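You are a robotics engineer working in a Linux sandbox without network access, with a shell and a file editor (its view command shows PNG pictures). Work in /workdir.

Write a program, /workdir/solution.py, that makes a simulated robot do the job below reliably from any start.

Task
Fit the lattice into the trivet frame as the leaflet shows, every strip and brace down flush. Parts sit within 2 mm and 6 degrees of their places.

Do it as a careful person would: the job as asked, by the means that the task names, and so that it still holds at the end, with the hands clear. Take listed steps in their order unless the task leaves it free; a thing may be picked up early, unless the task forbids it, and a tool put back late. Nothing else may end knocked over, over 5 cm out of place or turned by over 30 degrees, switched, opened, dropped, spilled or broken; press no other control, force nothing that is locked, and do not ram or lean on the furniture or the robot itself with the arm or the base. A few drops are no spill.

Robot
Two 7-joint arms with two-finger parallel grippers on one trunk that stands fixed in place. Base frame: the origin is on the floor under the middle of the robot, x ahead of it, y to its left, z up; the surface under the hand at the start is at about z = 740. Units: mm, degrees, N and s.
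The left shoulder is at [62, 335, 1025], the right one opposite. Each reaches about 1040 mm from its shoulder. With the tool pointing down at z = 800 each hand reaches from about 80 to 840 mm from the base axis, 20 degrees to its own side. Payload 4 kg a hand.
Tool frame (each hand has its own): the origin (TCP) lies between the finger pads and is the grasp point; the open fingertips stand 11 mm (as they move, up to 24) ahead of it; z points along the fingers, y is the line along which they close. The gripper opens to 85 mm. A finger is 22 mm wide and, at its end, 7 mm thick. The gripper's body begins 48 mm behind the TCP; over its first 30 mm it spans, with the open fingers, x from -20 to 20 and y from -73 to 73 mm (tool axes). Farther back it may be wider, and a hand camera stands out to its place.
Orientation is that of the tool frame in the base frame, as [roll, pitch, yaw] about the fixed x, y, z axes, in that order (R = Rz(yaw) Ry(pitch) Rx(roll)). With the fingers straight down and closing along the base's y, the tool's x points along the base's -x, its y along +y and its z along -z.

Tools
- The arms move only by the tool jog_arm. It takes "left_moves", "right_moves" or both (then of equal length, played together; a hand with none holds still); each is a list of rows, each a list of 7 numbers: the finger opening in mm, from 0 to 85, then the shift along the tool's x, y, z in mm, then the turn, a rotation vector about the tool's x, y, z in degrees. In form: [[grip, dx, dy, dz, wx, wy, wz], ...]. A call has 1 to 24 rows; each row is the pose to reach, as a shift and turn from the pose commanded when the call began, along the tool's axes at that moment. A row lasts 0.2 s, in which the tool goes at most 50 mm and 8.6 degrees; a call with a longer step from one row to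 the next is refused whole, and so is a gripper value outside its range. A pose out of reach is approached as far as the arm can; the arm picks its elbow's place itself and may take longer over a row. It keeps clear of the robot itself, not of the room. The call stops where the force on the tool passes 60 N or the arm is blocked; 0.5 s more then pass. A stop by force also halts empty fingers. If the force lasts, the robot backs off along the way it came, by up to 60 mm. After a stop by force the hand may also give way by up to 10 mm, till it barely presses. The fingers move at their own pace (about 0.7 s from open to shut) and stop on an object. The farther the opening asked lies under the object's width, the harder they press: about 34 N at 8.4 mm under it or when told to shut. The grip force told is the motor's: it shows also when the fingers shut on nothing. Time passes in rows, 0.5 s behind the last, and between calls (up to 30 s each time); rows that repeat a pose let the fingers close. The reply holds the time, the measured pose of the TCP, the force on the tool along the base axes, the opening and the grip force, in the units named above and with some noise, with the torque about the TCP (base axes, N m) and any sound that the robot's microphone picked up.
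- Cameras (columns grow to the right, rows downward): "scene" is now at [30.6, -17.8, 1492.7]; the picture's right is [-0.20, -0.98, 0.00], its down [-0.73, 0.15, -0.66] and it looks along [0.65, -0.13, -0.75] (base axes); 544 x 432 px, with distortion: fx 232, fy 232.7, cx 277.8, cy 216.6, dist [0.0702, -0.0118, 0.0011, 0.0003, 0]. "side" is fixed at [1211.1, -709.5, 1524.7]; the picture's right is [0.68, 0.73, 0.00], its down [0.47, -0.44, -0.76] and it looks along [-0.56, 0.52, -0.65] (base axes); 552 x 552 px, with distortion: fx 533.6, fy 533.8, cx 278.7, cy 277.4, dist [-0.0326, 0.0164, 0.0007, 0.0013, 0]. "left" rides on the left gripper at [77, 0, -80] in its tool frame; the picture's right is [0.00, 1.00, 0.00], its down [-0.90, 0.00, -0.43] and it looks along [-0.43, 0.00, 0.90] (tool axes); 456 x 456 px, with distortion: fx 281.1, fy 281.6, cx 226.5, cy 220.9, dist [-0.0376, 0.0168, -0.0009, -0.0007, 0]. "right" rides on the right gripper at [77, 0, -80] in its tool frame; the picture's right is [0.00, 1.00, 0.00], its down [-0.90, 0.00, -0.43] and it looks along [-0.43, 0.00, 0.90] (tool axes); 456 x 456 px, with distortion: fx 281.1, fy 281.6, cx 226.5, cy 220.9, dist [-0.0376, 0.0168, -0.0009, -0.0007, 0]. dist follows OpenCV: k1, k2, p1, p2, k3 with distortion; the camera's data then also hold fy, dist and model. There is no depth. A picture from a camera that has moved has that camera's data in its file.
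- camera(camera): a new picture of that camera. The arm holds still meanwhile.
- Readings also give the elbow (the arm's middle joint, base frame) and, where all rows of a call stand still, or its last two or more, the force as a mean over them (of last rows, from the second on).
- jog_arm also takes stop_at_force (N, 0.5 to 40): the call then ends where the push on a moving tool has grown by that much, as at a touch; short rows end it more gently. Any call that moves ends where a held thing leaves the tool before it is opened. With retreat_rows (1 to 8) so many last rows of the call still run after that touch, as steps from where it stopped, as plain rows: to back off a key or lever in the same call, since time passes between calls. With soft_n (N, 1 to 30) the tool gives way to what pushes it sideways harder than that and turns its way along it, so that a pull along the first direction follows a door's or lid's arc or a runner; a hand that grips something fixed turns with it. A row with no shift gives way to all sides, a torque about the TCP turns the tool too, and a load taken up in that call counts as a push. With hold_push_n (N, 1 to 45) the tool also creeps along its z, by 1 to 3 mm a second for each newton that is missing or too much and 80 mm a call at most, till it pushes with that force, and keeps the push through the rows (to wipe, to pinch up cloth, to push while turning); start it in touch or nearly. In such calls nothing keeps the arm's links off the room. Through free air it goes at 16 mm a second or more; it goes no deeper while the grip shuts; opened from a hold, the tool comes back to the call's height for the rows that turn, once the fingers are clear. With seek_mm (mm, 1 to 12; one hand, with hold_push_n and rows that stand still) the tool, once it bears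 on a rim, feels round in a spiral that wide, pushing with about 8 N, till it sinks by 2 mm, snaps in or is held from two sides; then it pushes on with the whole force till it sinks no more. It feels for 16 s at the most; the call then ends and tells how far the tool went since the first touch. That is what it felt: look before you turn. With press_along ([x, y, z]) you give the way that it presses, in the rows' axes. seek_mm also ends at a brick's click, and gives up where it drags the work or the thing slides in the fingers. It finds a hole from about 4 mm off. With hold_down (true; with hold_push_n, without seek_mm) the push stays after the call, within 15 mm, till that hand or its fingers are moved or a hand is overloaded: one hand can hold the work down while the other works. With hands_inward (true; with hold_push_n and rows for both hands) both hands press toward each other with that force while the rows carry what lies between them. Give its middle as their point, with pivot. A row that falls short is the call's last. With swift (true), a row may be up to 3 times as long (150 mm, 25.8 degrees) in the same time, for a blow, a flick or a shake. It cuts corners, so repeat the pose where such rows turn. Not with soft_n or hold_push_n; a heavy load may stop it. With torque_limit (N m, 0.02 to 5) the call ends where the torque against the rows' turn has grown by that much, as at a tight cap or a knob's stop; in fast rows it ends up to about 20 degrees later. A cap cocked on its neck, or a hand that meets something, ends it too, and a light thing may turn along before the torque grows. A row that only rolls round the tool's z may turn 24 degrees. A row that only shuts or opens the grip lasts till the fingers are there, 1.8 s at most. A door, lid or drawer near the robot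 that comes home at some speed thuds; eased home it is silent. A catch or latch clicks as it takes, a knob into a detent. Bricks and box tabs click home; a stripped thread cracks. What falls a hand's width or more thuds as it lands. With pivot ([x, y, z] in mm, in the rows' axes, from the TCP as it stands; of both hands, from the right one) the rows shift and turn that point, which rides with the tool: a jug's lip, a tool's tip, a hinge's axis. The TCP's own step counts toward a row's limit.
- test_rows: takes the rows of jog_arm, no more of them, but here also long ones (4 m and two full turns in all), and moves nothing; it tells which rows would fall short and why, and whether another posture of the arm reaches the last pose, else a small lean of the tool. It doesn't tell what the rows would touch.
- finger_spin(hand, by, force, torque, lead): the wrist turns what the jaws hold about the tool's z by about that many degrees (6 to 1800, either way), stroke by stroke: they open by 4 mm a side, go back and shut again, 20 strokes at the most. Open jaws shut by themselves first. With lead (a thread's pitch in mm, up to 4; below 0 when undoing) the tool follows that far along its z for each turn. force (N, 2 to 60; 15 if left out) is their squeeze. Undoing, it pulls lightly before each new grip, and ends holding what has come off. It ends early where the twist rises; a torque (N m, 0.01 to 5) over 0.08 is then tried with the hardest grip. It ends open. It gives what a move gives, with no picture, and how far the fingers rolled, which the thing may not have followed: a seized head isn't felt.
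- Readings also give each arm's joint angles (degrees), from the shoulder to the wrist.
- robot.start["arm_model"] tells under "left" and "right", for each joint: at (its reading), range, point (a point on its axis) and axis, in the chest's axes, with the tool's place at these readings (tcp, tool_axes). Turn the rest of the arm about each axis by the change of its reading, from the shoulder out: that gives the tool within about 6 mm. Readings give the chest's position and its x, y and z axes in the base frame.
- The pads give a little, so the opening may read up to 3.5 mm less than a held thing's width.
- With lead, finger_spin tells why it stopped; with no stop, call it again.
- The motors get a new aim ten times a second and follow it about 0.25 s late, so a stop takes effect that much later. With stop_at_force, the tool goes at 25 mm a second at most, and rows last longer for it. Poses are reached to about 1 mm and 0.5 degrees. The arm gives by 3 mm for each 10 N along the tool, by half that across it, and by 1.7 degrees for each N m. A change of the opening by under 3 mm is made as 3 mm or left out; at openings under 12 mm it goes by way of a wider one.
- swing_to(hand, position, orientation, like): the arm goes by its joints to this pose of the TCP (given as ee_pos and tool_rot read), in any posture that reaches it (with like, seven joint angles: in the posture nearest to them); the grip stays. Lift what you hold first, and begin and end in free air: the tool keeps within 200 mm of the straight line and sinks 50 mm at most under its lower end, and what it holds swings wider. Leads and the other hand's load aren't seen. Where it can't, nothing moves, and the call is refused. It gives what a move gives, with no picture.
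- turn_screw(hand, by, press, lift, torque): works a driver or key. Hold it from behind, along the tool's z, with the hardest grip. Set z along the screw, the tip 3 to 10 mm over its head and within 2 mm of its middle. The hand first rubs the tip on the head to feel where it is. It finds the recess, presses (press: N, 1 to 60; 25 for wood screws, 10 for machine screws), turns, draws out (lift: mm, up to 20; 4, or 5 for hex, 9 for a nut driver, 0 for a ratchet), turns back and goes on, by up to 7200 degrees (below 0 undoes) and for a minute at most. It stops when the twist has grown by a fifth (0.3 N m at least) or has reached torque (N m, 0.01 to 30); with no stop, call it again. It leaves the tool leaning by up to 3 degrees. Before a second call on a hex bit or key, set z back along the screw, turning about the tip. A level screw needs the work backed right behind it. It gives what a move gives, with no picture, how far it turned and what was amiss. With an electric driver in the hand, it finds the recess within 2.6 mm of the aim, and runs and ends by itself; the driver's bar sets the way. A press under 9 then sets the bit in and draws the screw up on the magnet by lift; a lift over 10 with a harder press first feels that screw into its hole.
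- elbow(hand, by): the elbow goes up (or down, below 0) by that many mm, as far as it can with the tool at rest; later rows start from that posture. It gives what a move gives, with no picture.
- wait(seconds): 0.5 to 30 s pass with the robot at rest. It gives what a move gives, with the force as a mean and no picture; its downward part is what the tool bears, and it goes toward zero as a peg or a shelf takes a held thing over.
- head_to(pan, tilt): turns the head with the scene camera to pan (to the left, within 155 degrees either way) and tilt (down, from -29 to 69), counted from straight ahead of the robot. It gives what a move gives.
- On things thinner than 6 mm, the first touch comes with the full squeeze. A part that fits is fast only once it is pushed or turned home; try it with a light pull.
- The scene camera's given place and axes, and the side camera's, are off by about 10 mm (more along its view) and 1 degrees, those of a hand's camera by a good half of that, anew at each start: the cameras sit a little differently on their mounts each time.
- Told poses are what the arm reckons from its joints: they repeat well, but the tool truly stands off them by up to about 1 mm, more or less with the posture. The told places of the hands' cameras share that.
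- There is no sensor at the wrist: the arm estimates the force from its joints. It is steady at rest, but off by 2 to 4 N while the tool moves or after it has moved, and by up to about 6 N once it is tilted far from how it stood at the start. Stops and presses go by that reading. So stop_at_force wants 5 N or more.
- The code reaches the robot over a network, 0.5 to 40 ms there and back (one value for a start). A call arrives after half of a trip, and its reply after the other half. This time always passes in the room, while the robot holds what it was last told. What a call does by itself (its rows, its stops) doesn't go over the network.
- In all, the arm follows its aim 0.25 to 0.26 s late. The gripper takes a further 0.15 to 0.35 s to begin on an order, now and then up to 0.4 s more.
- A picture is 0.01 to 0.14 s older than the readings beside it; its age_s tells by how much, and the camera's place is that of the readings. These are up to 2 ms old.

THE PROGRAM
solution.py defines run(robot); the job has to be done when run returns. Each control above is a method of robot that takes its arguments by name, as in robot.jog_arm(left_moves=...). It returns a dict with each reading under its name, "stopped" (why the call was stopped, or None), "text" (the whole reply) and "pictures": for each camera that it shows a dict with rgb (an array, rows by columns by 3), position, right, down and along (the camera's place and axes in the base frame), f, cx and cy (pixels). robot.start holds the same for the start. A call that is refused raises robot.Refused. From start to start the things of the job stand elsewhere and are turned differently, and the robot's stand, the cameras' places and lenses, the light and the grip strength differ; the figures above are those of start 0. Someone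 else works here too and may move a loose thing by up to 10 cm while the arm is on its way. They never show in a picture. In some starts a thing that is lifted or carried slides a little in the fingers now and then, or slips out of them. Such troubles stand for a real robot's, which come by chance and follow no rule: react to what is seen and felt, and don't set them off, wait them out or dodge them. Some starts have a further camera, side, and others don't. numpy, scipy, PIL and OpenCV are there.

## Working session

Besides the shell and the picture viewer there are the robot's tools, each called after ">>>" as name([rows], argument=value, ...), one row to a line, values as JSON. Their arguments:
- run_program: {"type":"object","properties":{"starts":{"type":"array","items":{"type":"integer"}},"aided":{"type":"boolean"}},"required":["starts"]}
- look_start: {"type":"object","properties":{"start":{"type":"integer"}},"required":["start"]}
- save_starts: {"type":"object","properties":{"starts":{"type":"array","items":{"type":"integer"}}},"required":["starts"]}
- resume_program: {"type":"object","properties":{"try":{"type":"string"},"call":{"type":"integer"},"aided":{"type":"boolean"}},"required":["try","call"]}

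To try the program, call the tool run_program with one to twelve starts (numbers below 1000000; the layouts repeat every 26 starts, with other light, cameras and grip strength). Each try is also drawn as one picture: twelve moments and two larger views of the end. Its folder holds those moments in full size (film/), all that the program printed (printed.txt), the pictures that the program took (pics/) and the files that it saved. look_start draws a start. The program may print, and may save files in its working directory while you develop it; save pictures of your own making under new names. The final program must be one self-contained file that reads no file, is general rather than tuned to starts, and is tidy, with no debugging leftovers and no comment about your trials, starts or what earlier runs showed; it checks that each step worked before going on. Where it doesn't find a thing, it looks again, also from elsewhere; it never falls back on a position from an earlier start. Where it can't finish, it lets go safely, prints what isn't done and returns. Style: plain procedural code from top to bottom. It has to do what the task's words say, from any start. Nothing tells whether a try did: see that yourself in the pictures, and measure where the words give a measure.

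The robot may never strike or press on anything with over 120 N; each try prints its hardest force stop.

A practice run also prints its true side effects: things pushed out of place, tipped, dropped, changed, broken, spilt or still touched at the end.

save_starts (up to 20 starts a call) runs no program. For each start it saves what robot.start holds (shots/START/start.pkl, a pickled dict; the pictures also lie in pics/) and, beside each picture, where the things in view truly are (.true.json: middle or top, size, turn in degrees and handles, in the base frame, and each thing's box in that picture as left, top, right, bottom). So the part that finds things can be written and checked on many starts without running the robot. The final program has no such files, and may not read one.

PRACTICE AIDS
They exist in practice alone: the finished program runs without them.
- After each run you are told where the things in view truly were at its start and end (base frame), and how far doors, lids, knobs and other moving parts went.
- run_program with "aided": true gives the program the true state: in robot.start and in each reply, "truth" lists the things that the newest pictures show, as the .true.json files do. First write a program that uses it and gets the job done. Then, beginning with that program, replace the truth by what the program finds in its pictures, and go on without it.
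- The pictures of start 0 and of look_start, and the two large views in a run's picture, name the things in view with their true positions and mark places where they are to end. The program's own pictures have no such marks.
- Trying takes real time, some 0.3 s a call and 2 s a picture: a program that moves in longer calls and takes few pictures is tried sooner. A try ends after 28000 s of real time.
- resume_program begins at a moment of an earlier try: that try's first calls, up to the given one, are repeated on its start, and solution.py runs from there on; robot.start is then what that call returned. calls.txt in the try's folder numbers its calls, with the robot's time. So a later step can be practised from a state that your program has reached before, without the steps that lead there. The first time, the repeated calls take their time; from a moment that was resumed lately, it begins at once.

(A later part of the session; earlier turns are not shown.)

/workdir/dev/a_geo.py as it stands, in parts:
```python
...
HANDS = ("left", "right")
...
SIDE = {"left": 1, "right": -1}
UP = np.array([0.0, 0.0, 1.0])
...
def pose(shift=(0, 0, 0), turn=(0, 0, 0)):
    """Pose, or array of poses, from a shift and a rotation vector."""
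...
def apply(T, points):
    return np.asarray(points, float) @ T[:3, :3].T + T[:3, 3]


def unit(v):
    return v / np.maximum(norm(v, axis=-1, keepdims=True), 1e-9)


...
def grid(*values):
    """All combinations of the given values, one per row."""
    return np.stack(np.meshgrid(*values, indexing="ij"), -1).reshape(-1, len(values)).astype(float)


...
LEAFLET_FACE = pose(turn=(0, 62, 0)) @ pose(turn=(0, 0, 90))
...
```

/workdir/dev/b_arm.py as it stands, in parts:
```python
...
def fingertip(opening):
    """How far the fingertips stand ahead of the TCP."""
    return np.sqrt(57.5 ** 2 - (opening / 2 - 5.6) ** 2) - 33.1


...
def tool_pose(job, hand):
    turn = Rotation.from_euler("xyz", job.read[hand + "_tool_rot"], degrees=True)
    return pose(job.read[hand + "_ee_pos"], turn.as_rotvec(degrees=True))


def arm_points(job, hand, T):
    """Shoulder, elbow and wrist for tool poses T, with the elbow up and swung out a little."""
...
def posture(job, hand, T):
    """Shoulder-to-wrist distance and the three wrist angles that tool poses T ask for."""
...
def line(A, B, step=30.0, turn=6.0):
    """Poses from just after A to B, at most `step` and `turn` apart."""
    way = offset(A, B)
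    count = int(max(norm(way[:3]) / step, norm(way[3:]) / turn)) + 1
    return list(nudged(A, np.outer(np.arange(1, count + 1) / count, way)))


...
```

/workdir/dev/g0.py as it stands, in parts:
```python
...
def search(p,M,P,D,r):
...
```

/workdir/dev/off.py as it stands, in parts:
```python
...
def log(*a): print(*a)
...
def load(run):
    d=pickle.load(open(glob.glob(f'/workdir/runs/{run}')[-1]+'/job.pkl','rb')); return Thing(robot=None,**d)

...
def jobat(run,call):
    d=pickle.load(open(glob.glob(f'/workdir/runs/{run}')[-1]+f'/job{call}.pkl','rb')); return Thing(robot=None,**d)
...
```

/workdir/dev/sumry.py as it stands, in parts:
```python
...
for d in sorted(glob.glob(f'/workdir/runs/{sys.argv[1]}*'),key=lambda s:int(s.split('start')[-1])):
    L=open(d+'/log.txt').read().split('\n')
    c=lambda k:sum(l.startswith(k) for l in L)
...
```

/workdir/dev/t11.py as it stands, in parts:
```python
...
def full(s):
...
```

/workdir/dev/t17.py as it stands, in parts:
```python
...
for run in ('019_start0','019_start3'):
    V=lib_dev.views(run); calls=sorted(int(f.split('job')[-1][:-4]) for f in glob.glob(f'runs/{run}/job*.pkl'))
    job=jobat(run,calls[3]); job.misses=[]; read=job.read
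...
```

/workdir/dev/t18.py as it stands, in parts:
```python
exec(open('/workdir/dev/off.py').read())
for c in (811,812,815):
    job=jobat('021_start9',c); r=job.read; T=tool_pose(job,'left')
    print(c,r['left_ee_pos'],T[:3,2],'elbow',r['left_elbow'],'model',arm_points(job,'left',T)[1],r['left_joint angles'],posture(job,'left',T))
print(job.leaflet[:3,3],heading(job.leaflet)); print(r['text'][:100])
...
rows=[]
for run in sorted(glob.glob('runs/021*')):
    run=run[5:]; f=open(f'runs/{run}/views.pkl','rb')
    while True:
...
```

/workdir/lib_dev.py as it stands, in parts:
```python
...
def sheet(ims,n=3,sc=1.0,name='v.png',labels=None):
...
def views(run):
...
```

```bash
cd /workdir; export OMP_NUM_THREADS=1; cat > dev/picks.py <<'E'
exec(open('/workdir/dev/off.py').read())
import re
rows=[]
for pat in sys.argv[1:]:
  for d in sorted(glob.glob(f'runs/{pat}*')):
    L=open(d+'/log.txt').read().split('\n')
    for i,l in enumerate(L):
        m=re.match(r'PICK (\w+) \[(.*?)\] (\w+) (\S+) (\S+) \[(.*?)\] (\S+)',l)
        if not m or not L[i+2].startswith('  closed'): continue
        w=float(m[5]); v=np.array(m[6].split(),float); T=pose(v[:3],v[3:]); tip=apply(T,[0,0,fingertip(w)])
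        c=L[i+2].split(); F=re.search(r'F=\[(.*?)\]',L[i+2])[1].split(',')[2]
        nxt=[x for x in L[i+3:i+16]]; ev=''
        for x in nxt:
            if x.startswith('TROUBLE'): ev=x[8:30]; break
            if x.startswith(('PICK','  closed','  seated','inspect')): break
        if w==18 or ev: print(d[5:].replace('_start','/'),m[1],m[3][0],w,'z',m[2].split()[2],'tip',tip.round(1),'lean',round(np.degrees(np.arcsin(T[0,2]))),'->',c[1],'Fz',F,c[-1],ev)
E
python3 dev/picks.py 018 019 021
```

```text
018/21 bearer r 6.0 z 760.02 tip [ 0.  0. -2.] lean 0 -> 6.1 Fz  -0.5 ff=40.6 the bearer did not go 
018/21 brace l 56.0 z 742.52 tip [-0.  -2.1 -8. ] lean 0 -> 55.7 Fz  5.7 ff=41.3 a part slipped out of 
019/0 cross r 18.0 z 743.6 tip [-62.    2.6   0. ] lean 0 -> 18.0 Fz  0.6 ff=33.5 a part slipped out of 
019/0 cross r 18.0 z 743.6 tip [-62.    2.6   0. ] lean 0 -> 18.0 Fz  1.2 ff=33.6 
019/0 brace l 5.0 z 760.6 tip [-0.  0. -2.] lean -6 -> 4.8 Fz  0.9 ff=31.0 the brace has slid too
019/0 brace l 56.0 z 743.1 tip [-0.   0.2 -8. ] lean 0 -> 0.0 Fz  11.7 ff=24.3 the fingers missed a b
019/0 brace l 56.0 z 742.66 tip [ 0.  -0.9 -8. ] lean 0 -> 0.0 Fz  14.1 ff=23.9 the fingers missed a b
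019/0 brace l 18.0 z 743.1 tip [-0.  -0.8  0. ] lean -7 -> 18.0 Fz  2.7 ff=34.3 
019/0 brace l 56.0 z 743.1 tip [ 0.  -2.1  0. ] lean 0 -> 55.6 Fz  4.1 ff=33.6 a part slipped out of 
019/0 brace l 18.0 z 741.39 tip [ 8.  -0.5  0. ] lean 0 -> 18.0 Fz  2.5 ff=34.4 
019/0 brace l 56.0 z 743.1 tip [ 0.  -2.1  0. ] lean 0 -> 55.6 Fz  3.8 ff=33.5 a part slipped out of 
019/0 brace r 18.0 z 751.35 tip [ 8.  -2.1  0. ] lean 0 -> 18.0 Fz  2.9 ff=33.3 
019/1 cross r 18.0 z 751.97 tip [0.  2.6 0. ] lean 0 -> 18.0 Fz  3.4 ff=21.1 
019/1 brace l 56.0 z 742.47 tip [-0.  -0.9  4. ] lean 0 -> 0.0 Fz  9.4 ff=10.9 the fingers missed a b
019/1 brace l 56.0 z 742.47 tip [-0.  -0.9  4. ] lean 0 -> 0.0 Fz  2.9 ff=11.3 the fingers missed a b
019/1 brace l 56.0 z 742.47 tip [-0.  -0.9 -0. ] lean 0 -> 0.0 Fz  9.7 ff=11.1 the fingers missed a b
019/1 brace l 56.0 z 742.47 tip [-0.  -0.9 -0. ] lean 0 -> 0.0 Fz  1.4 ff=17.1 the fingers missed a b
019/1 brace l 56.0 z 742.47 tip [-0.  -0.9 -0. ] lean 0 -> 0.0 Fz  2.7 ff=11.2 the fingers missed a b
019/1 brace l 56.0 z 742.47 tip [-0.  -0.9 -0. ] lean 0 -> 0.0 Fz  -1.9 ff=15.5 the fingers missed a b
019/1 brace l 56.0 z 742.47 tip [-0.  -0.9 -0. ] lean 0 -> 0.0 Fz  -0.7 ff=15.9 the fingers missed a b
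019/1 brace l 56.0 z 742.47 tip [-0.  -0.9 -0. ] lean 0 -> 0.0 Fz  1.3 ff=17.4 the fingers missed a b
019/1 brace l 56.0 z 742.47 tip [-0.  -0.9 -0. ] lean 0 -> 0.0 Fz  1.4 ff=16.1 the fingers missed a b
019/1 brace l 56.0 z 742.47 tip [-0.  -0.9 -0. ] lean 0 -> 0.0 Fz  -1.1 ff=11.6 the fingers missed a b
019/1 brace l 56.0 z 742.47 tip [-0.  -0.9 -0. ] lean 0 -> 0.0 Fz  9.4 ff=10.8 the fingers missed a b
019/1 brace l 56.0 z 742.47 tip [-0.  -0.9 -0. ] lean 0 -> 20.8 Fz  14.7 ff=20.5 the fingers missed a b
019/1 brace l 56.0 z 742.47 tip [-0.  -0.9 -0. ] lean 0 -> 0.0 Fz  -1.3 ff=15.6 the fingers missed a b
019/1 brace l 56.0 z 742.47 tip [-0.  -0.9 -0. ] lean 0 -> 0.0 Fz  10.1 ff=11.1 the fingers missed a b
019/1 brace l 56.0 z 742.47 tip [-0.  -0.9 -0. ] lean 0 -> 0.0 Fz  -0.9 ff=15.1 the fingers missed a b
019/1 brace l 56.0 z 742.47 tip [-0.  -0.9 -0. ] lean 0 -> 0.0 Fz  -0.7 ff=16.9 the fingers missed a b
019/1 brace l 56.0 z 742.47 tip [-0.  -0.9 -0. ] lean 0 -> 0.0 Fz  1.0 ff=11.2 the fingers missed a b
019/2 brace l 5.0 z 760.33 tip [-0.  0. -2.] lean -6 -> 4.8 Fz  0.4 ff=42.3 the brace has slid too
019/2 brace l 5.0 z 760.33 tip [-0.  0. -2.] lean -6 -> 4.8 Fz  1.5 ff=41.8 the brace has slid too
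019/3 brace l 18.0 z 748.97 tip [-0.  2. -0.] lean -22 -> 18.0 Fz  2.0 ff=39.5 
019/4 brace l 5.0 z 760. tip [-0. -0. -2.] lean -6 -> 4.8 Fz  0.2 ff=28.1 the brace has slid too
019/4 brace l 5.0 z 749. tip [-0.  0. -2.] lean -6 -> 4.8 Fz  -0.5 ff=28.3 the brace has slid too
019/4 brace l 5.0 z 749. tip [ 0. -0. -2.] lean 6 -> 4.8 Fz  -0.1 ff=28.3 the brace has slid too
019/5 brace l 56.0 z 742.41 tip [-0.  -2.1  0. ] lean 0 -> 4.7 Fz  7.2 ff=26.1 the fingers missed a b
019/5 brace l 18.0 z 742.41 tip [ 8.  -0.8  0. ] lean -7 -> 18.0 Fz  1.8 ff=29.0 
021/11 cross r 18.0 z 753.92 tip [23.   1.3  0. ] lean -7 -> 18.0 Fz  -1.2 ff=30.2 
021/11 brace l 5.0 z 760.5 tip [ 0.  0. -2.] lean 0 -> 4.8 Fz  0.3 ff=27.1 a part slipped out of 
021/11 brace l 18.0 z 753.42 tip [-16.    0.6  -0. ] lean 14 -> 18.0 Fz  1.1 ff=29.2 
021/11 brace l 18.0 z 742.42 tip [16.  -0.8 -0. ] lean 7 -> 18.0 Fz  2.0 ff=30.0 
021/11 brace l 18.0 z 742.42 tip [-16.    0.6   0. ] lean 14 -> 18.0 Fz  2.6 ff=30.0 
021/14 brace r 5.0 z 759.55 tip [ 0.  0. -2.] lean 0 -> 4.9 Fz  0.0 ff=40.3 a part slipped out of 
021/14 brace r 5.0 z 759.55 tip [ 0.  0. -2.] lean 0 -> 4.9 Fz  0.7 ff=40.6 a part slipped out of 
021/14 brace r 5.0 z 759.55 tip [ 0. -0. -2.] lean 0 -> 4.9 Fz  1.8 ff=40.3 a part slipped out of 
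021/14 brace r 18.0 z 757.54 tip [-16.    0.6   0. ] lean 14 -> 18.0 Fz  0.7 ff=42.9 
021/14 brace r 18.0 z 742.05 tip [16.   0.6  0. ] lean -14 -> 0.0 Fz  22.6 ff=32.8 the fingers missed a b
021/14 brace r 18.0 z 742.05 tip [-16.    0.6   0. ] lean 14 -> 18.0 Fz  2.0 ff=43.0 
021/14 brace r 18.0 z 742.05 tip [16.   0.6  0. ] lean -14 -> 0.0 Fz  20.6 ff=31.0 the fingers missed a b
021/14 brace r 18.0 z 742.05 tip [16.   0.6  0. ] lean -14 -> 0.0 Fz  19.3 ff=31.2 the fingers missed a b
021/14 brace r 18.0 z 742.05 tip [16.   0.6  0. ] lean -14 -> 0.0 Fz  20.2 ff=32.8 the fingers missed a b
021/14 brace r 18.0 z 742.05 tip [16.   0.6  0. ] lean -14 -> 0.0 Fz  21.2 ff=32.6 the fingers missed a b
021/14 brace l 18.0 z 742.23 tip [-16.    0.6  -0. ] lean 14 -> 18.0 Fz  1.3 ff=42.8 a part slipped out of 
021/14 brace r 18.0 z 742.05 tip [-16.    0.6   0. ] lean 14 -> 0.0 Fz  8.3 ff=32.9 the fingers missed a b
021/14 brace r 18.0 z 742.05 tip [21.  -0.8  0. ] lean -7 -> 0.0 Fz  9.5 ff=33.0 the fingers missed a b
021/14 brace r 18.0 z 742.05 tip [-21.   -0.8   0. ] lean 7 -> 0.0 Fz  15.8 ff=32.8 the fingers missed a b
021/14 brace r 18.0 z 742.05 tip [-16.    0.6   0. ] lean 14 -> 0.0 Fz  13.3 ff=33.6 the fingers missed a b
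021/14 brace r 18.0 z 742.05 tip [-21.   -0.8   0. ] lean 7 -> 0.0 Fz  15.0 ff=32.7 the fingers missed a b
021/14 brace r 18.0 z 742.05 tip [21.  -0.8  0. ] lean -7 -> 0.0 Fz  6.8 ff=31.0 the fingers missed a b
021/14 brace r 18.0 z 742.05 tip [-16.    0.6   0. ] lean 14 -> 18.0 Fz  0.8 ff=42.5 
021/14 brace r 18.0 z 742.05 tip [-21.   -0.8  -0. ] lean 7 -> 18.0 Fz  2.2 ff=42.5 
021/17 cross r 18.0 z 743.12 tip [-62.   -2.6   0. ] lean 0 -> 0.0 Fz  13.5 ff=17.3 the fingers missed a c
021/17 cross r 18.0 z 743.12 tip [-23.   -2.6   0. ] lean 0 -> 18.0 Fz  2.7 ff=27.0 
021/17 brace l 18.0 z 742.62 tip [16.   0.6 -0. ] lean -14 -> 18.0 Fz  0.1 ff=26.8 
021/17 brace l 18.0 z 748.17 tip [-21.   -0.8  -0. ] lean 7 -> 18.0 Fz  1.0 ff=26.7 
021/17 brace r 18.0 z 742.62 tip [-16.    0.6   0. ] lean 14 -> 18.0 Fz  2.6 ff=27.0 
021/17 brace l 18.0 z 742.62 tip [21.  -0.8 -0. ] lean -7 -> 18.0 Fz  -0.7 ff=27.0 
021/17 brace r 18.0 z 742.62 tip [-0.  -2.1  0. ] lean 0 -> 18.0 Fz  1.5 ff=26.2 
021/17 brace l 18.0 z 742.62 tip [21.  -0.8  0. ] lean -7 -> 18.0 Fz  -0.3 ff=26.5 
021/18 cross r 18.0 z 742.71 tip [-62.    2.6   0. ] lean 0 -> 18.0 Fz  2.2 ff=21.3 
021/18 brace l 18.0 z 749.79 tip [16.   0.6  0. ] lean -14 -> 18.0 Fz  0.2 ff=20.7 
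021/18 brace l 18.0 z 742.21 tip [16.   0.6  0. ] lean -14 -> 18.0 Fz  2.6 ff=20.6 
021/18 brace l 18.0 z 753.21 tip [16.   0.6 -0. ] lean -14 -> 18.0 Fz  1.1 ff=20.7 
021/18 brace l 18.0 z 742.21 tip [-8.  -0.8 -0. ] lean -7 -> 18.0 Fz  1.8 ff=20.9 
021/18 brace l 18.0 z 742.21 tip [21.  -0.8  0. ] lean -7 -> 18.0 Fz  3.8 ff=20.7 
021/18 brace l 18.0 z 742.21 tip [21.  -0.8  0. ] lean -7 -> 18.0 Fz  3.4 ff=20.7 
021/25 bearer r 6.0 z 760.22 tip [-0. -0. -2.] lean -6 -> 6.1 Fz  -2.5 ff=41.8 a part slipped out of 
021/25 bearer r 18.0 z 757.7 tip [-0.  0.  0.] lean 0 -> 0.0 Fz  4.5 ff=33.3 the fingers missed a b
021/25 bearer r 18.0 z 755.92 tip [62.   1.5 -0. ] lean -22 -> 18.0 Fz  1.3 ff=42.5 
021/25 brace r 18.0 z 742.72 tip [-16.    0.6   0. ] lean 14 -> 0.0 Fz  3.3 ff=32.8 the fingers missed a b
021/25 brace r 18.0 z 742.72 tip [-16.    0.6   0. ] lean 14 -> 0.0 Fz  -0.2 ff=32.0 the fingers missed a b
021/25 brace r 18.0 z 742.72 tip [-16.    0.6  -0. ] lean 14 -> 0.0 Fz  7.7 ff=34.3 the fingers missed a b
021/25 brace l 18.0 z 741.79 tip [-16.    0.6  -0. ] lean 14 -> 0.0 Fz  13.6 ff=32.2 the fingers missed a b
021/25 brace l 18.0 z 742.72 tip [16.   0.6  0. ] lean -14 -> 0.0 Fz  5.5 ff=32.6 the fingers missed a b
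021/25 brace r 18.0 z 742.72 tip [-16.    0.6   0. ] lean 14 -> 0.0 Fz  2.8 ff=32.9 the fingers missed a b
021/25 brace r 18.0 z 742.72 tip [-16.    0.6   0. ] lean 14 -> 18.0 Fz  0.9 ff=42.6 a part slipped out of 
021/25 brace l 18.0 z 750. tip [-16.    0.6  -0. ] lean 14 -> 18.0 Fz  0.2 ff=42.7 
021/25 brace l 18.0 z 742.72 tip [21.  -0.8  0. ] lean -7 -> 18.0 Fz  1.1 ff=43.4 
021/6 brace l 18.0 z 749.7 tip [16.   0.6  0. ] lean -14 -> 18.0 Fz  0.6 ff=29.8 
021/6 brace l 18.0 z 742.4 tip [-0.  -2.1  0. ] lean 0 -> 18.0 Fz  0.7 ff=29.8 
021/6 brace r 18.0 z 742.4 tip [-16.    0.6   0. ] lean 14 -> 18.0 Fz  2.9 ff=30.1 
021/6 brace l 18.0 z 742.4 tip [ 0.  -2.1  0. ] lean 0 -> 18.0 Fz  2.0 ff=29.6 
021/6 brace r 18.0 z 742.4 tip [-16.    0.6   0. ] lean 14 -> 18.0 Fz  2.3 ff=29.6 a part slipped out of 
021/6 brace r 18.0 z 742.4 tip [-16.    0.6   0. ] lean 14 -> 18.0 Fz  2.0 ff=29.5 a part slipped out of 
021/6 brace l 18.0 z 753.4 tip [ 0.  -2.1  0. ] lean 0 -> 18.0 Fz  -0.2 ff=29.3 
021/6 brace l 18.0 z 742.41 tip [ 0.  -2.1  0. ] lean 0 -> 18.0 Fz  2.8 ff=30.2 
021/6 brace l 18.0 z 742.4 tip [ 0.  -2.1  0. ] lean 0 -> 18.0 Fz  2.2 ff=30.0 
021/6 brace l 18.0 z 742.41 tip [-0.  -2.1  0. ] lean 0 -> 18.0 Fz  3.0 ff=30.1 
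021/6 brace r 18.0 z 742.41 tip [-16.    0.6   0. ] lean 14 -> 18.0 Fz  1.7 ff=30.3 
021/7 cross r 18.0 z 742.21 tip [-62.    2.6   0. ] lean 0 -> 0.0 Fz  -1.0 ff=20.3 the fingers missed a c
021/7 cross r 18.0 z 742.21 tip [23.   2.6  0. ] lean 0 -> 18.0 Fz  2.0 ff=24.7 
021/7 brace l 18.0 z 741.71 tip [ 0.  -2.1  0. ] lean 0 -> 0.0 Fz  10.3 ff=15.4 the fingers missed a b
021/7 brace l 18.0 z 741.71 tip [ 0.  -2.1  0. ] lean 0 -> 18.0 Fz  0.0 ff=25.2 
021/7 brace l 18.0 z 741.71 tip [16.   0.6  0. ] lean -14 -> 18.0 Fz  1.0 ff=25.1 
021/9 brace l 18.0 z 750.34 tip [16.   0.6  0. ] lean -14 -> 17.9 Fz  2.1 ff=32.1 a part slipped out of 
021/9 brace l 18.0 z 763.99 tip [-16.    0.6   0. ] lean 14 -> 17.9 Fz  1.7 ff=33.0 
021/9 brace l 18.0 z 742.03 tip [-0.  -0.8  0. ] lean -7 -> 17.9 Fz  1.6 ff=33.1 
021/9 brace l 18.0 z 742.03 tip [-16.    0.6  -0. ] lean 14 -> 17.9 Fz  2.6 ff=33.1 the left hand did not 
```

```bash
cd /workdir; export OMP_NUM_THREADS=1; cat > dev/t19.py <<'E'
exec(open('/workdir/dev/off.py').read())
rows=[]; tags=[]
for run in sorted(glob.glob('runs/021*')+glob.glob('runs/019*')):
    run=run[5:]; f=open(f'runs/{run}/views.pkl','rb')
    calls=sorted(int(g.split('job')[-1][:-4]) for g in glob.glob(f'runs/{run}/job*.pkl'))
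    job=jobat(run,calls[2]); top=apply(job.leaflet@LEAFLET_FACE,grid(np.linspace(-210,210,43),np.linspace(0,297,12),[0]))
    states=[(jobat(run,c).read,f'call{c}') for c in calls]
    while True:
        try: p=pickle.load(f)
        except EOFError: break
        states.append((p['state'],p['tag']))
    for st,tag in states:
        job.read=st
        for h in HANDS:
            T=tool_pose(job,h); s,e,w=arm_points(job,h,T); al=unit(w-s); left=unit(np.cross(UP,al)); up=np.cross(al,left)
            E=np.array(st[h+'_elbow']); d=E-s; t=np.linspace(0,1,20)[:,None]
            gu=norm((s+t*d)[:,None]-top,axis=-1).min(); gf=norm((E+t*(w-E))[:,None]-top,axis=-1).min()
            sp,roll,bend,tw=posture(job,h,T)
            rows.append((int(run.split('start')[1]),SIDE[h],np.degrees(np.arctan2(SIDE[h]*d@left,d@up)),SIDE[h]*roll,bend,sp,gu,gf,st['clock'],*T[:3,3],*T[:3,2],SIDE[h]*st[h+'_joint angles'][4])); tags.append(tag)
rows=np.array(rows); pickle.dump((rows,tags),open('/tmp/elb.pkl','wb'))
for i in np.argsort(rows[:,6:8].min(1))[:60:2]: print(rows[i].round(1)[:12].astype(int),rows[i,12:15],tags[i])
im=np.full((700,1000,3),255,np.uint8)
for v in range(-100,101,20): cv2.line(im,(500+4*v,0),(500+4*v,700),(220,220,220)); cv2.putText(im,str(v),(500+4*v,690),0,.4,(0,0,0))
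for v in range(-40,121,20): cv2.line(im,(0,500-4*v),(1000,500-4*v),(220,220,220)); cv2.putText(im,str(v),(0,500-4*v),0,.4,(0,0,0))
for r in rows: cv2.circle(im,(int(500+4*r[3]),int(500-4*r[2])),1,(255,0,0) if r[1]>0 else (0,0,255),-1)
sheet([im],1)
E
python3 dev/t19.py
```

```text
[   0   -1   61  -78   76  660   24  115 1443  678   78  869] [-0.04  1.    0.03] call993
[   0   -1   59  -73   78  655   53  136 1435  682   17  869] [-0.04  1.   -0.  ] hand_over<advance
[  3  -1  64 -76  62 605  73 148 940 625 118 883] [-0.05  0.99 -0.16] hand_over<advance
[   9    1   67  -70   46  593   79  151 1128  617 -167  900] [ 0.01 -0.92 -0.38] call812
[  17   -1   25  -71   80  676   79  161 1362  637  128  926] [-0.24  0.97 -0.01] hand_over<advance
[   4   -1   71   20   85  720   83  156 2131  716  -51  811] [-0. -0. -1.] look_at<inspect
[   4   -1   71   20   84  719   85  158 2847  717  -52  811] [ 0. -0. -1.] call1973
[  9   1  63 -20  93 712  86 157 367 690 151 864] [-0.25 -0.64 -0.73] sight_over<insert
[  9   1  63 -20  93 712  86 157 391 690 150 864] [-0.25 -0.64 -0.73] insert<advance
[  9   1  63 -20  93 712  86 157 366 690 151 864] [-0.25 -0.64 -0.73] sight_over<insert
[   4   -1   67   20   84  719   87  159 1963  715  -51  811] [-0. -0. -1.] call1363
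[  18    1   21  -79   79  626   87  168  788  553 -169  913] [-0.27 -0.96  0.08] hand_over<advance
[   0   -1   33  -95   58  599   88  163 1413  683  127  872] [ 0.19  0.98 -0.08] hand_over<advance
[   4   -1   66   19   84  719   89  160 2206  715  -51  811] [-0.  0. -1.] call1530
[   4   -1   61   19   85  719   91  163 2441  716  -51  811] [-0. -0. -1.] look_at<inspect
[   4   -1   63   20   83  718   92  163 2044  716  -52  810] [ 0. -0. -1.] call1419
[   4   -1   62   20   84  717   92  164 1886  714  -51  810] [ 0. -0. -1.] look_at<inspect
[ 25  -1 108 -75  71 629 129  93 899 623 124 922] [-0.14  0.99 -0.05] call627
[   4   -1   57   20   84  719   94  164 2765  716  -51  811] [ 0. -0. -1.] look_at<inspect
[   7    1   72  -75   73  626   94  154  565  600 -124  871] [-0.17 -0.99 -0.04] call403
[   4   -1   53   20   85  720   95  166 2526  716  -52  810] [-0. -0. -1.] call1752
[   4   -1   48   20   85  720   97  166 1808  716  -51  810] [-0.   -0.01 -1.  ] call1253
[  7   1  43  43  90 720  98 183 202 767 354 837] [ 0.    0.41 -0.91] look_at<inspect
[  0  -1  41 -84  70 548 101 161 676 540 126 921] [-0.12  0.99 -0.  ] hand_over<advance
[   2   -1   25  -21   95  706  101  183  944  648 -107  849] [-0.38  0.62 -0.69] sight_over<insert
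[   2   -1   25  -21   95  706  101  183  969  648 -107  849] [-0.38  0.62 -0.69] insert<advance
[   2   -1   24  -21   95  705  102  184  945  648 -107  849] [-0.37  0.62 -0.69] sight_over<insert
[  9   1  46  20  82 715 103 165 755 703  32 809] [ 0.  0. -1.] sight_over<insert
[  9   1  67 -20  90 676 106 174 302 619 145 856] [-0.37 -0.62 -0.69] sight_over<insert
[  9   1  66 -20  90 676 106 174 346 619 145 856] [-0.38 -0.62 -0.69] call225
```

View /workdir/v.png

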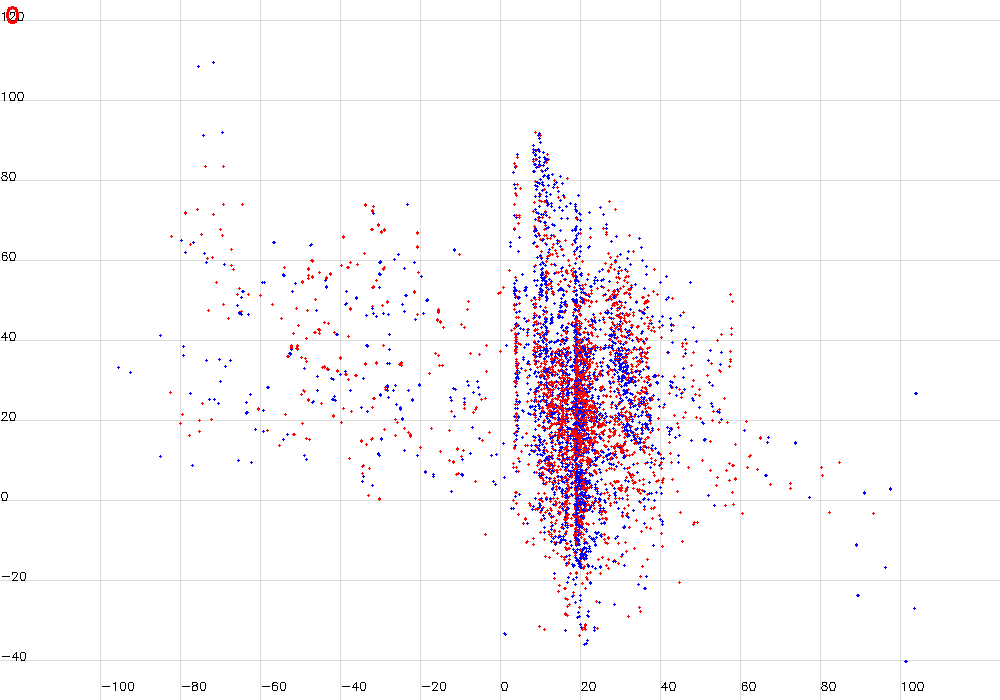

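```bash
cd /workdir; grep -v "^--\|  cand\|  frame\|last look\|  work\|  trace\|  bearing\|  drawn" runs/021_start6/log.txt | awk '/^NUDGE/{p=1} p' | head -62 | cut -c1-135; echo; grep -n -i "stop\|60" runs/021_start7/calls.txt | grep -v "^[0-9]*:[0-9]* [0-9.]* s [a-z_]*$" | head; awk '/^-- call 342/{p=1} p' runs/021_start7/log.txt | head -12 | cut -c1-150; grep -n dragged runs/021_start7/log.txt
```

```text
NUDGE brace [781.32 257.23 742.41] left [30.  0.  0.] [785.11 256.21 771.13  -4.14 -15.45 -15.  ]
inspect brace [791.27 257.26 742.41] 94.3 [-0.  1. -0.] 0.96 140
NUDGE brace [791.27 257.26 742.41] left [15. 15.  0.] [798.81 257.26 770.33  -0.    -8.    -0.  ]
inspect brace [802.66 267.86 742.4 ] 94.1 [-0.  1.  0.] 0.93 146
NUDGE brace [679.81 405.19 742.41] left [-15.  30.   0.] [679.81 405.19 769.03   0.    -0.   105.  ]
inspect brace [667.53 428.12 742.4 ] 166.5 [-0.  1.  0.] 0.96 152
PICK brace [667.53 428.12 742.4 ] left 51.0 18.0 [   0.     22.2     0.      0.    127.28 -127.28] 12.0
  closed 18.0 18.0 F=[0.0, -0.7, 0.7] w=18.0 ff=29.8
PUT DOWN [515.  313.2 742.4]
inspect brace [514.8  312.86 742.4 ] 90.2 [-0.  1. -0.] 0.93 158
PICK brace [514.8  312.86 742.4 ] right 30.1 18.0 [-21.88  24.14   0.    89.51  10.99  10.99] 12.0
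  closed 18.0 18.0 F=[0.7, 2.0, 2.9] w=18.0 ff=30.1
HAND OVER right [602.8  186.88 943.88] [ 0.09  0.34 -0.94] [ 13.     0.   -26.32   0.     0.     0.  ] 12.8
  held [160] 0.96 102 [ 0.05 -0.78  0.51 -0.   -0.17  0.08]
  held [161] 0.9 52 [-0.78 -1.29 -0.2  -0.04  0.06 -2.33]
  closed 5.2 5.0 F=[-0.3, -0.2, 2.4] w=5.2 ff=27.1
INSERT brace left [23. 69.]
  held [162] 0.98 77 [-0.22 -0.21 -0.73  0.07  0.4   0.09]
  held [163] 0.84 78 [-0.2  -0.02 -0.27  0.    0.32 -0.13]
  seated [164, 165] 8.0 8.7 0.87 [0.13 0.49]
NUDGE brace [802.66 267.86 742.4 ] left [ 0. 30.  0.] [806.06 265.9  771.13  -8.   -13.86 -30.  ]
inspect brace [801.01 291.54 742.4 ] 94.2 [0. 1. 0.] 0.91 171
NUDGE brace [801.01 291.54 742.4 ] left [ 0. 30.  0.] [808.55 291.54 770.33  -0.    -8.    -0.  ]
inspect brace [799.84 314.1  742.41] 94.3 [-0.  1. -0.] 0.85 177
NUDGE brace [799.84 314.1  742.41] left [  0. -30.   0.] [807.38 314.1  770.33  -0.    -8.    -0.  ]
inspect brace [799.48 292.03 742.4 ] 94.2 [-0.  1. -0.] 0.95 183
NUDGE brace [799.48 292.03 742.4 ] left [  0. -30.   0.] [807.01 292.03 770.33  -0.    -8.    -0.  ]
inspect brace [798.8  267.28 742.4 ] 94.1 [-0.  1.  0.] 0.96 189
NUDGE brace [798.8  267.28 742.4 ] left [ 0. 30.  0.] [806.33 267.28 770.33  -0.    -8.    -0.  ]
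inspect brace [798.55 290.87 742.4 ] 94.2 [-0.  1.  0.] 0.97 195
NUDGE brace [798.55 290.87 742.4 ] left [ 0. 30.  0.] [805.83 292.82 770.33   2.07  -7.73  15.  ]
inspect brace [797.52 313.36 742.4 ] 94.3 [-0.  1. -0.] 0.97 201
NUDGE brace [797.52 313.36 742.4 ] left [  0. -30.   0.] [804.79 315.31 770.33   2.07  -7.73  15.  ]
inspect brace [796.42 290.13 742.4 ] 94.1 [-0.  1. -0.] 0.94 207
NUDGE brace [796.42 290.13 742.4 ] left [15. 15.  0.] [799.19 292.91 771.13  11.31 -11.31  45.  ]
inspect brace [807.57 301.81 742.41] 94.4 [-0.  1.  0.] 0.92 213
NUDGE brace [807.57 301.81 742.41] left [ 0. 30.  0.] [810.97 303.77 771.13   8.   -13.86  30.  ]
inspect brace [805.35 325.1  742.41] 94.6 [-0.  1.  0.] 0.86 219
NUDGE brace [805.35 325.1  742.41] left [ 0. 30.  0.] [809.28 325.1  771.13  -0.   -16.    -0.  ]
inspect brace [804.02 347.85 742.41] 94.8 [-0.  1.  0.] 0.86 225
NUDGE brace [804.02 347.85 742.41] left [-45. 105.   0.] [811.55 347.85 770.33  -0.    -8.    -0.  ]
inspect brace [768.15 430.16 742.4 ] 94.5 [ 0.  1. -0.] 0.97 231
PICK brace [768.15 430.16 742.4 ] left 51.6 18.0 [ 0.  22.2  0.  90.   0.   0. ] 12.0
  closed 18.0 18.0 F=[0.0, -0.3, 2.0] w=18.0 ff=29.6
PUT DOWN [515.   313.58 742.4 ]
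inspect brace [515.79 313.39 742.4 ] 90.0 [ 0.  1. -0.] 0.92 237
PICK brace [515.79 313.39 742.4 ] right 30.1 18.0 [-21.88  24.14   0.    89.51  10.99  10.99] 12.0
  closed 18.0 18.0 F=[1.6, 0.5, 2.3] w=18.0 ff=29.6
TROUBLE a part slipped out of the right hand 
inspect brace [518.23 313.35 742.4 ] 90.2 [ 0.  1. -0.] 0.95 244
PICK brace [518.23 313.35 742.4 ] right 30.3 18.0 [-21.88  24.14   0.    89.51  10.99  10.99] 12.0
  closed 18.0 18.0 F=[1.9, 2.0, 2.0] w=18.0 ff=29.5
HAND OVER right [668.46 170.   983.2 ] [-0.11  0.97 -0.24] [ 13.     0.   -26.32   0.     0.     0.  ] 12.8
TROUBLE a part slipped out of the right hand 
inspect brace [585.21 292.74 753.4 ] 6.1 [-0.  1. -0.] 0.97 251
PICK brace [585.21 292.74 753.4 ] left 51.0 18.0 [ 0.  22.2  0.  90.   0.   0. ] 12.0
  closed 18.0 18.0 F=[1.2, 0.5, -0.2] w=18.0 ff=29.3
PUT DOWN [490.   338.71 742.4 ]
inspect brace [490.79 338.84 742.41] -0.1 [ 0.  1. -0.] 0.93 257
PICK brace [490.79 338.84 742.41] left 51.0 18.0 [ 0.  22.2  0.  90.   0.   0. ] 12.0
  closed 18.0 18.0 F=[0.7, -0.7, 2.8] w=18.0 ff=30.2
PUT DOWN [490.   338.71 742.4 ]

-- call 342 t 484.1 cpu 54 MB 268
PICK cross [ 491.8  -234.49  742.21] right 15.3 18.0 [-62.  -21.7   0.  -90.   -0.   -0. ] 12.0
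  last look 90 0.97 161 [ 0.12  0.01  0.17  0.01  0.01 -0.04]
  closed 0.0 18.0 F=[1.1, -0.6, -1.0] w=0.0 ff=20.3
TROUBLE the fingers missed a cross 
-- call 350 t 498.3 cpu 54 MB 268
  frame 91 0.93 [ 0.29  1.67  0.11 -0.    0.02 -0.01]
-- call 354 t 504.2 cpu 54 MB 268
  cand 0.99 [ 495. -235.] 87 18 cross 0.94 808 [ 496.05 -234.5   742.48] True
   ends [('cross', 0, 43.9), ('bearer', 0, -20.6)]
inspect cross [ 496.   -234.49  742.21] 86.3 [ 0. -1. -0.] 0.93 96
-- call 364 t 514.6 cpu 57 MB 268
47:  dragged F=[3.3, 4.3, -2.6] w=14.0 ff=24.8 [-2.91 -2.3   1.59  0.1  -0.4  -1.01]
290:  dragged F=[-3.5, -2.1, 0.2] w=14.0 ff=24.8 [ 3.55 -2.09 -0.31  0.3   0.4  -0.06]
```

```bash
cd /workdir; grep -v "^--\|  cand\|  frame\|last look\|  work\|  trace\|  bearing\|  drawn\|^inspect\|  closed 18" runs/021_start17/log.txt | awk '/slid too far/{p=1} p' | head -90 | cut -c1-140
```

```text
TROUBLE the brace has slid too far in the fingers 
HAND OVER right [575.73  25.67 932.62] [-0.23  0.95 -0.2 ] [ -2.54   0.   -26.18   0.     6.     0.  ] 7.5
  held [152] 0.84 71 [-2.72  0.01  1.87  0.07 19.41  0.1 ] first 0.64 79
  held [153] 0.91 80 [ 1.24 -1.52  1.34 -0.04  1.14 -0.06]
HAND OVER right [631.39  23.03 878.4 ] [-0.06  1.    0.06] [  0.     0.   -26.32   0.     0.     0.  ] 6.7
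  held [154] 0.64 89 [-0.42  1.5  -0.42  0.04 -1.18 -0.04]
  held [155] 0.94 67 [-0.38 -0.16  0.31 -0.05  1.21  0.12]
  closed 4.8 5.0 F=[0.6, 2.3, -2.5] w=4.8 ff=24.4
INSERT brace left [69. 23.]
  held [156, 157] 0.87 143 [ 1.14 -0.29  0.83  0.11  1.85 -0.02]
  held [158, 159] 0.8 96 [-0.21 -0.   -0.19  0.04  0.48 -0.05]
  seated [160, 161] 0.0 1.3 0.88 [0.69 0.87]
PICK brace [756.03 306.31 748.17] left 30.8 18.0 [-23.96  23.36   0.    89.88   5.5    5.5 ] 12.0
HAND OVER left [660.06 213.95 892.04] [-0.01 -0.48 -0.87] [ 15.54   0.    26.18 179.75   0.    -9.42] 14.9
  held [163] 0.88 90 [ 0.23  2.61 -0.07 -0.02 -0.16 -1.09]
  held [164] 0.8 53 [-1.31 -1.6   0.29  0.05 -0.01 -0.56]
  closed 5.2 5.0 F=[-0.2, 1.0, 0.6] w=5.2 ff=24.1
INSERT brace right [23. 69.]
  held [165, 166] 0.83 100 [ 0.35 -0.48  0.46 -0.2  -0.99  0.12]
  held [167, 168] 0.8 77 [ 0.59 -0.    0.32 -0.09 -0.53 -0.16]
  seated [169, 170] 10.0 10.7 0.92 [0.81 0.46]
NUDGE brace [768.   144.05 748.08] left [30. 60.  0.] [769.96 140.66 783.3  -13.86  -8.   -60.  ]
NUDGE brace [538.72 222.58 742.62] left [-30.   0.   0.] [538.72 222.58 769.25   0.    -0.   -30.  ]
PICK brace [514.64 223.47 742.62] right 30.9 18.0 [-21.88  24.14   0.    89.51  10.99  10.99] 12.0
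HAND OVER right [551.27 119.2  922.73] [-0.2   0.97 -0.13] [ 15.54   0.   -26.18   0.    -6.     0.  ] 13.9
  held [184] 0.71 102 [-0.21 -0.27  1.01 -0.01 -0.38  0.83]
  held [185] 0.79 77 [ 0.11  1.84 -0.11  0.08 -0.   -0.53]
  closed 5.2 5.0 F=[-2.4, 1.2, -1.1] w=5.2 ff=24.3
INSERT brace left [ 69. -23.]
  held [186, 187] 0.84 143 [ 1.32 -0.08  1.04 -0.04  0.16  0.27]
  held [188, 189] 0.83 165 [ 0.57 -0.09 -0.3  -0.07  0.09  0.22]
  seated [190, 191] 10.0 9.7 0.87 [0.16 0.22]
NUDGE brace [774.61 146.06 742.62] left [30. 90.  0.] [776.57 142.66 771.35 -13.86  -8.   120.  ]
NUDGE brace [795.71 208.68 742.62] left [ 0. 30.  0.] [802.99 206.73 770.55  -2.07  -7.73 -15.  ]
NUDGE brace [794.84 233.69 742.62] left [-30. 105.   0.] [802.12 231.74 770.55  -2.07  -7.73 -15.  ]
PICK brace [775.2  304.73 742.62] left 43.5 18.0 [23.96 23.36  0.   89.88 -5.5  -5.5 ] 12.0
HAND OVER left [696.94 122.75 886.58] [ 0.11 -0.63 -0.77] [-18.06   0.    21.79 179.01   0.    18.82] 26.7
  held [211] 0.8 81 [-0.32  1.7  -0.35 -0.05 -0.06  0.62]
  held [212] 0.92 40 [-0.71 -0.64  0.11  0.01  0.    0.1 ]
  closed 5.2 5.0 F=[-0.5, 1.1, -0.9] w=5.2 ff=24.8
HAND OVER right [637.37 128.54 926.32] [-0.24  0.97 -0.02] [  8.32   0.   -24.85   0.   -20.     0.  ] 15.5
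  held [213] 0.72 39 [-0.3  -0.3   0.5  -0.04 -0.45 -0.04]
  held [214] 0.84 122 [ 8.87  1.4  -5.25 -0.09  9.86 -0.13] first 0.67 122
HAND OVER right [573.15  30.4  949.38] [-0.22  0.9  -0.37] [ -0.32   0.   -20.85   0.    20.     0.  ] 10.5
  held [215] 0.47 45 [-0.97 -1.16 -0.26  0.03 -0.1   0.02]
  held [216] 0.76 122 [ -8.52  -0.65 -19.75  -0.27  34.96  -0.57] first 0.57 62
HAND OVER right [622.71  30.62 912.87] [-0.05  0.52 -0.86] [ -8.32   0.   -20.85   0.    20.     0.  ] 7.9
  held [217] 0.36 72 [ 1.03 -0.51  0.74 -0.   -0.25 -0.07]
  held [218] 0.6 62 [ 0.57 -0.33  0.05 -0.01 -0.27 -0.18]
  closed 0.0 5.0 F=[0.2, 2.4, -2.2] w=0.0 ff=19.9
TROUBLE the left hand missed the brace 
HAND OVER right [ 613.67 -229.74  906.61] [ 0.13  0.72 -0.69] [ -8.32   0.   -20.85   0.    20.     0.  ] 7.9
  held [220] 0.31 60 [-1.46  0.63 -1.02 -0.02  0.38  0.  ]
  held [221] 0.64 62 [ 0.1  -0.72  0.16 -0.02 -0.14 -0.14]
  closed 0.0 5.0 F=[-1.2, 2.7, -3.1] w=0.0 ff=20.3
TROUBLE the left hand missed the brace 
HAND OVER right [ 558.79 -225.97  959.88] [-0.01  0.44 -0.9 ] [  8.32   0.    20.85 177.27   0.   -31.26] 8.3
  held [223] 0.33 61 [ 0.2   0.47  0.35  0.   -0.42  0.1 ]
  held [224] 0.08 113 [ 1.15 -0.07 -0.98  0.01  1.16  0.03]
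HAND OVER right [ 558.72 -208.62  916.83] [ 0.    0.06 -1.  ] [  8.32   0.    20.85 177.27   0.   -31.26] 8.3
  held [225] 0.39 72 [ 0.06  0.43  0.35 -0.   -0.54  0.2 ]
  held [226] 0.79 66 [  1.55   0.83  29.83   0.73 -39.89  -0.01] first 0.19 111
HAND OVER right [ 655.6  -167.11  903.52] [ 0.35  0.91 -0.23] [ -8.32   0.   -20.85   0.    20.     0.  ] 7.9
  held [227] 0.47 57 [-0.18 -0.54  0.17  0.01  0.1  -0.05]
  held [228] 0.79 122 [-16.88  -1.31 -21.    -0.74  34.94  -0.56] first 0.42 62
PUT DOWN [ 465.   -360.33  749.12]
PICK brace [ 473.92 -371.87  742.62] right 51.0 18.0 [   0.     22.2     0.      0.    127.28 -127.28] 12.0
PUT DOWN [ 565.   -185.33  742.62]
PICK brace [ 565.9  -184.93  742.62] left 43.0 18.0 [  23.96   23.36    0.     -7.56 -123.66  123.66] 12.0
HAND OVER left [ 545.63 -181.26  893.18] [-0.22 -0.47 -0.86] [-18.06   0.   -21.79  18.82   0.   179.01] 26.7
  held [241] 0.99 92 [-0.28  1.62  0.12  0.    0.06  0.66]
  held [242] 0.83 100 [ 0.86 -1.15 -0.36  0.03 -0.03 -0.62]
  closed 4.8 5.0 F=[0.2, 0.6, -0.5] w=4.8 ff=24.8
HAND OVER right [ 558.   -176.64  910.79] [ 0.19  0.97 -0.13] [   8.32    0.     24.85   -0.   -160.     -0.  ] 15.5
  held [243] 0.94 51 [-0.29 -0.08  0.78  0.09 -0.16  0.37]
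  held [244] 0.88 62 [-1.8   0.45 -0.68 -0.01  0.38 -0.37]
  closed 4.8 5.0 F=[-0.2, 3.2, -2.6] w=4.8 ff=24.3
INSERT brace left [ 23. -69.]
  held [245, 246] 0.92 99 [ 0.63  0.05  1.69  0.01 -0.42  0.02]
  held [247, 248] 0.87 99 [ 0.12  0.05 -0.08  0.01 -0.11 -0.05]
  seated [249, 250] 0.0 0.1 0.92 [ 0.61 -0.09]
FLUSH 8 0.87[ 0.2 -0.2] 0.84[0.  0.1] 0.79[0.1 0.2] 0.87[-0.   0.1] 0.83[0.2 0.2] 0.83[-0.   0.1] 0.92[0.4 0.6] 0.93[0.2 0.5] 0.79[0.5 0.1] 
DRAG [669.49 -59.4  740.12] [769.73 -78.33 740.12] right 1.9240546200249895 [-69.    96.    40.38]
  closed 14.0 14 F=[1.5, -2.5, 0.0] w=14.0 ff=26.8
  dragged F=[-7.1, -1.5, 1.1] w=14.0 ff=26.4 [ 0.87 -4.86 -0.19  0.6  -0.4  -0.51]
```

```bash
cd /workdir; export OMP_NUM_THREADS=1; python3 - <<'E'
import lib_dev as L
V=L.views('021_start17')
ids=(213,214,215,216,217,218,226,228)
L.sheet([V[i]['rgb'][110:400,90:380] for i in ids],4,1.1,labels=ids)
E
```

```text
(no output)
```

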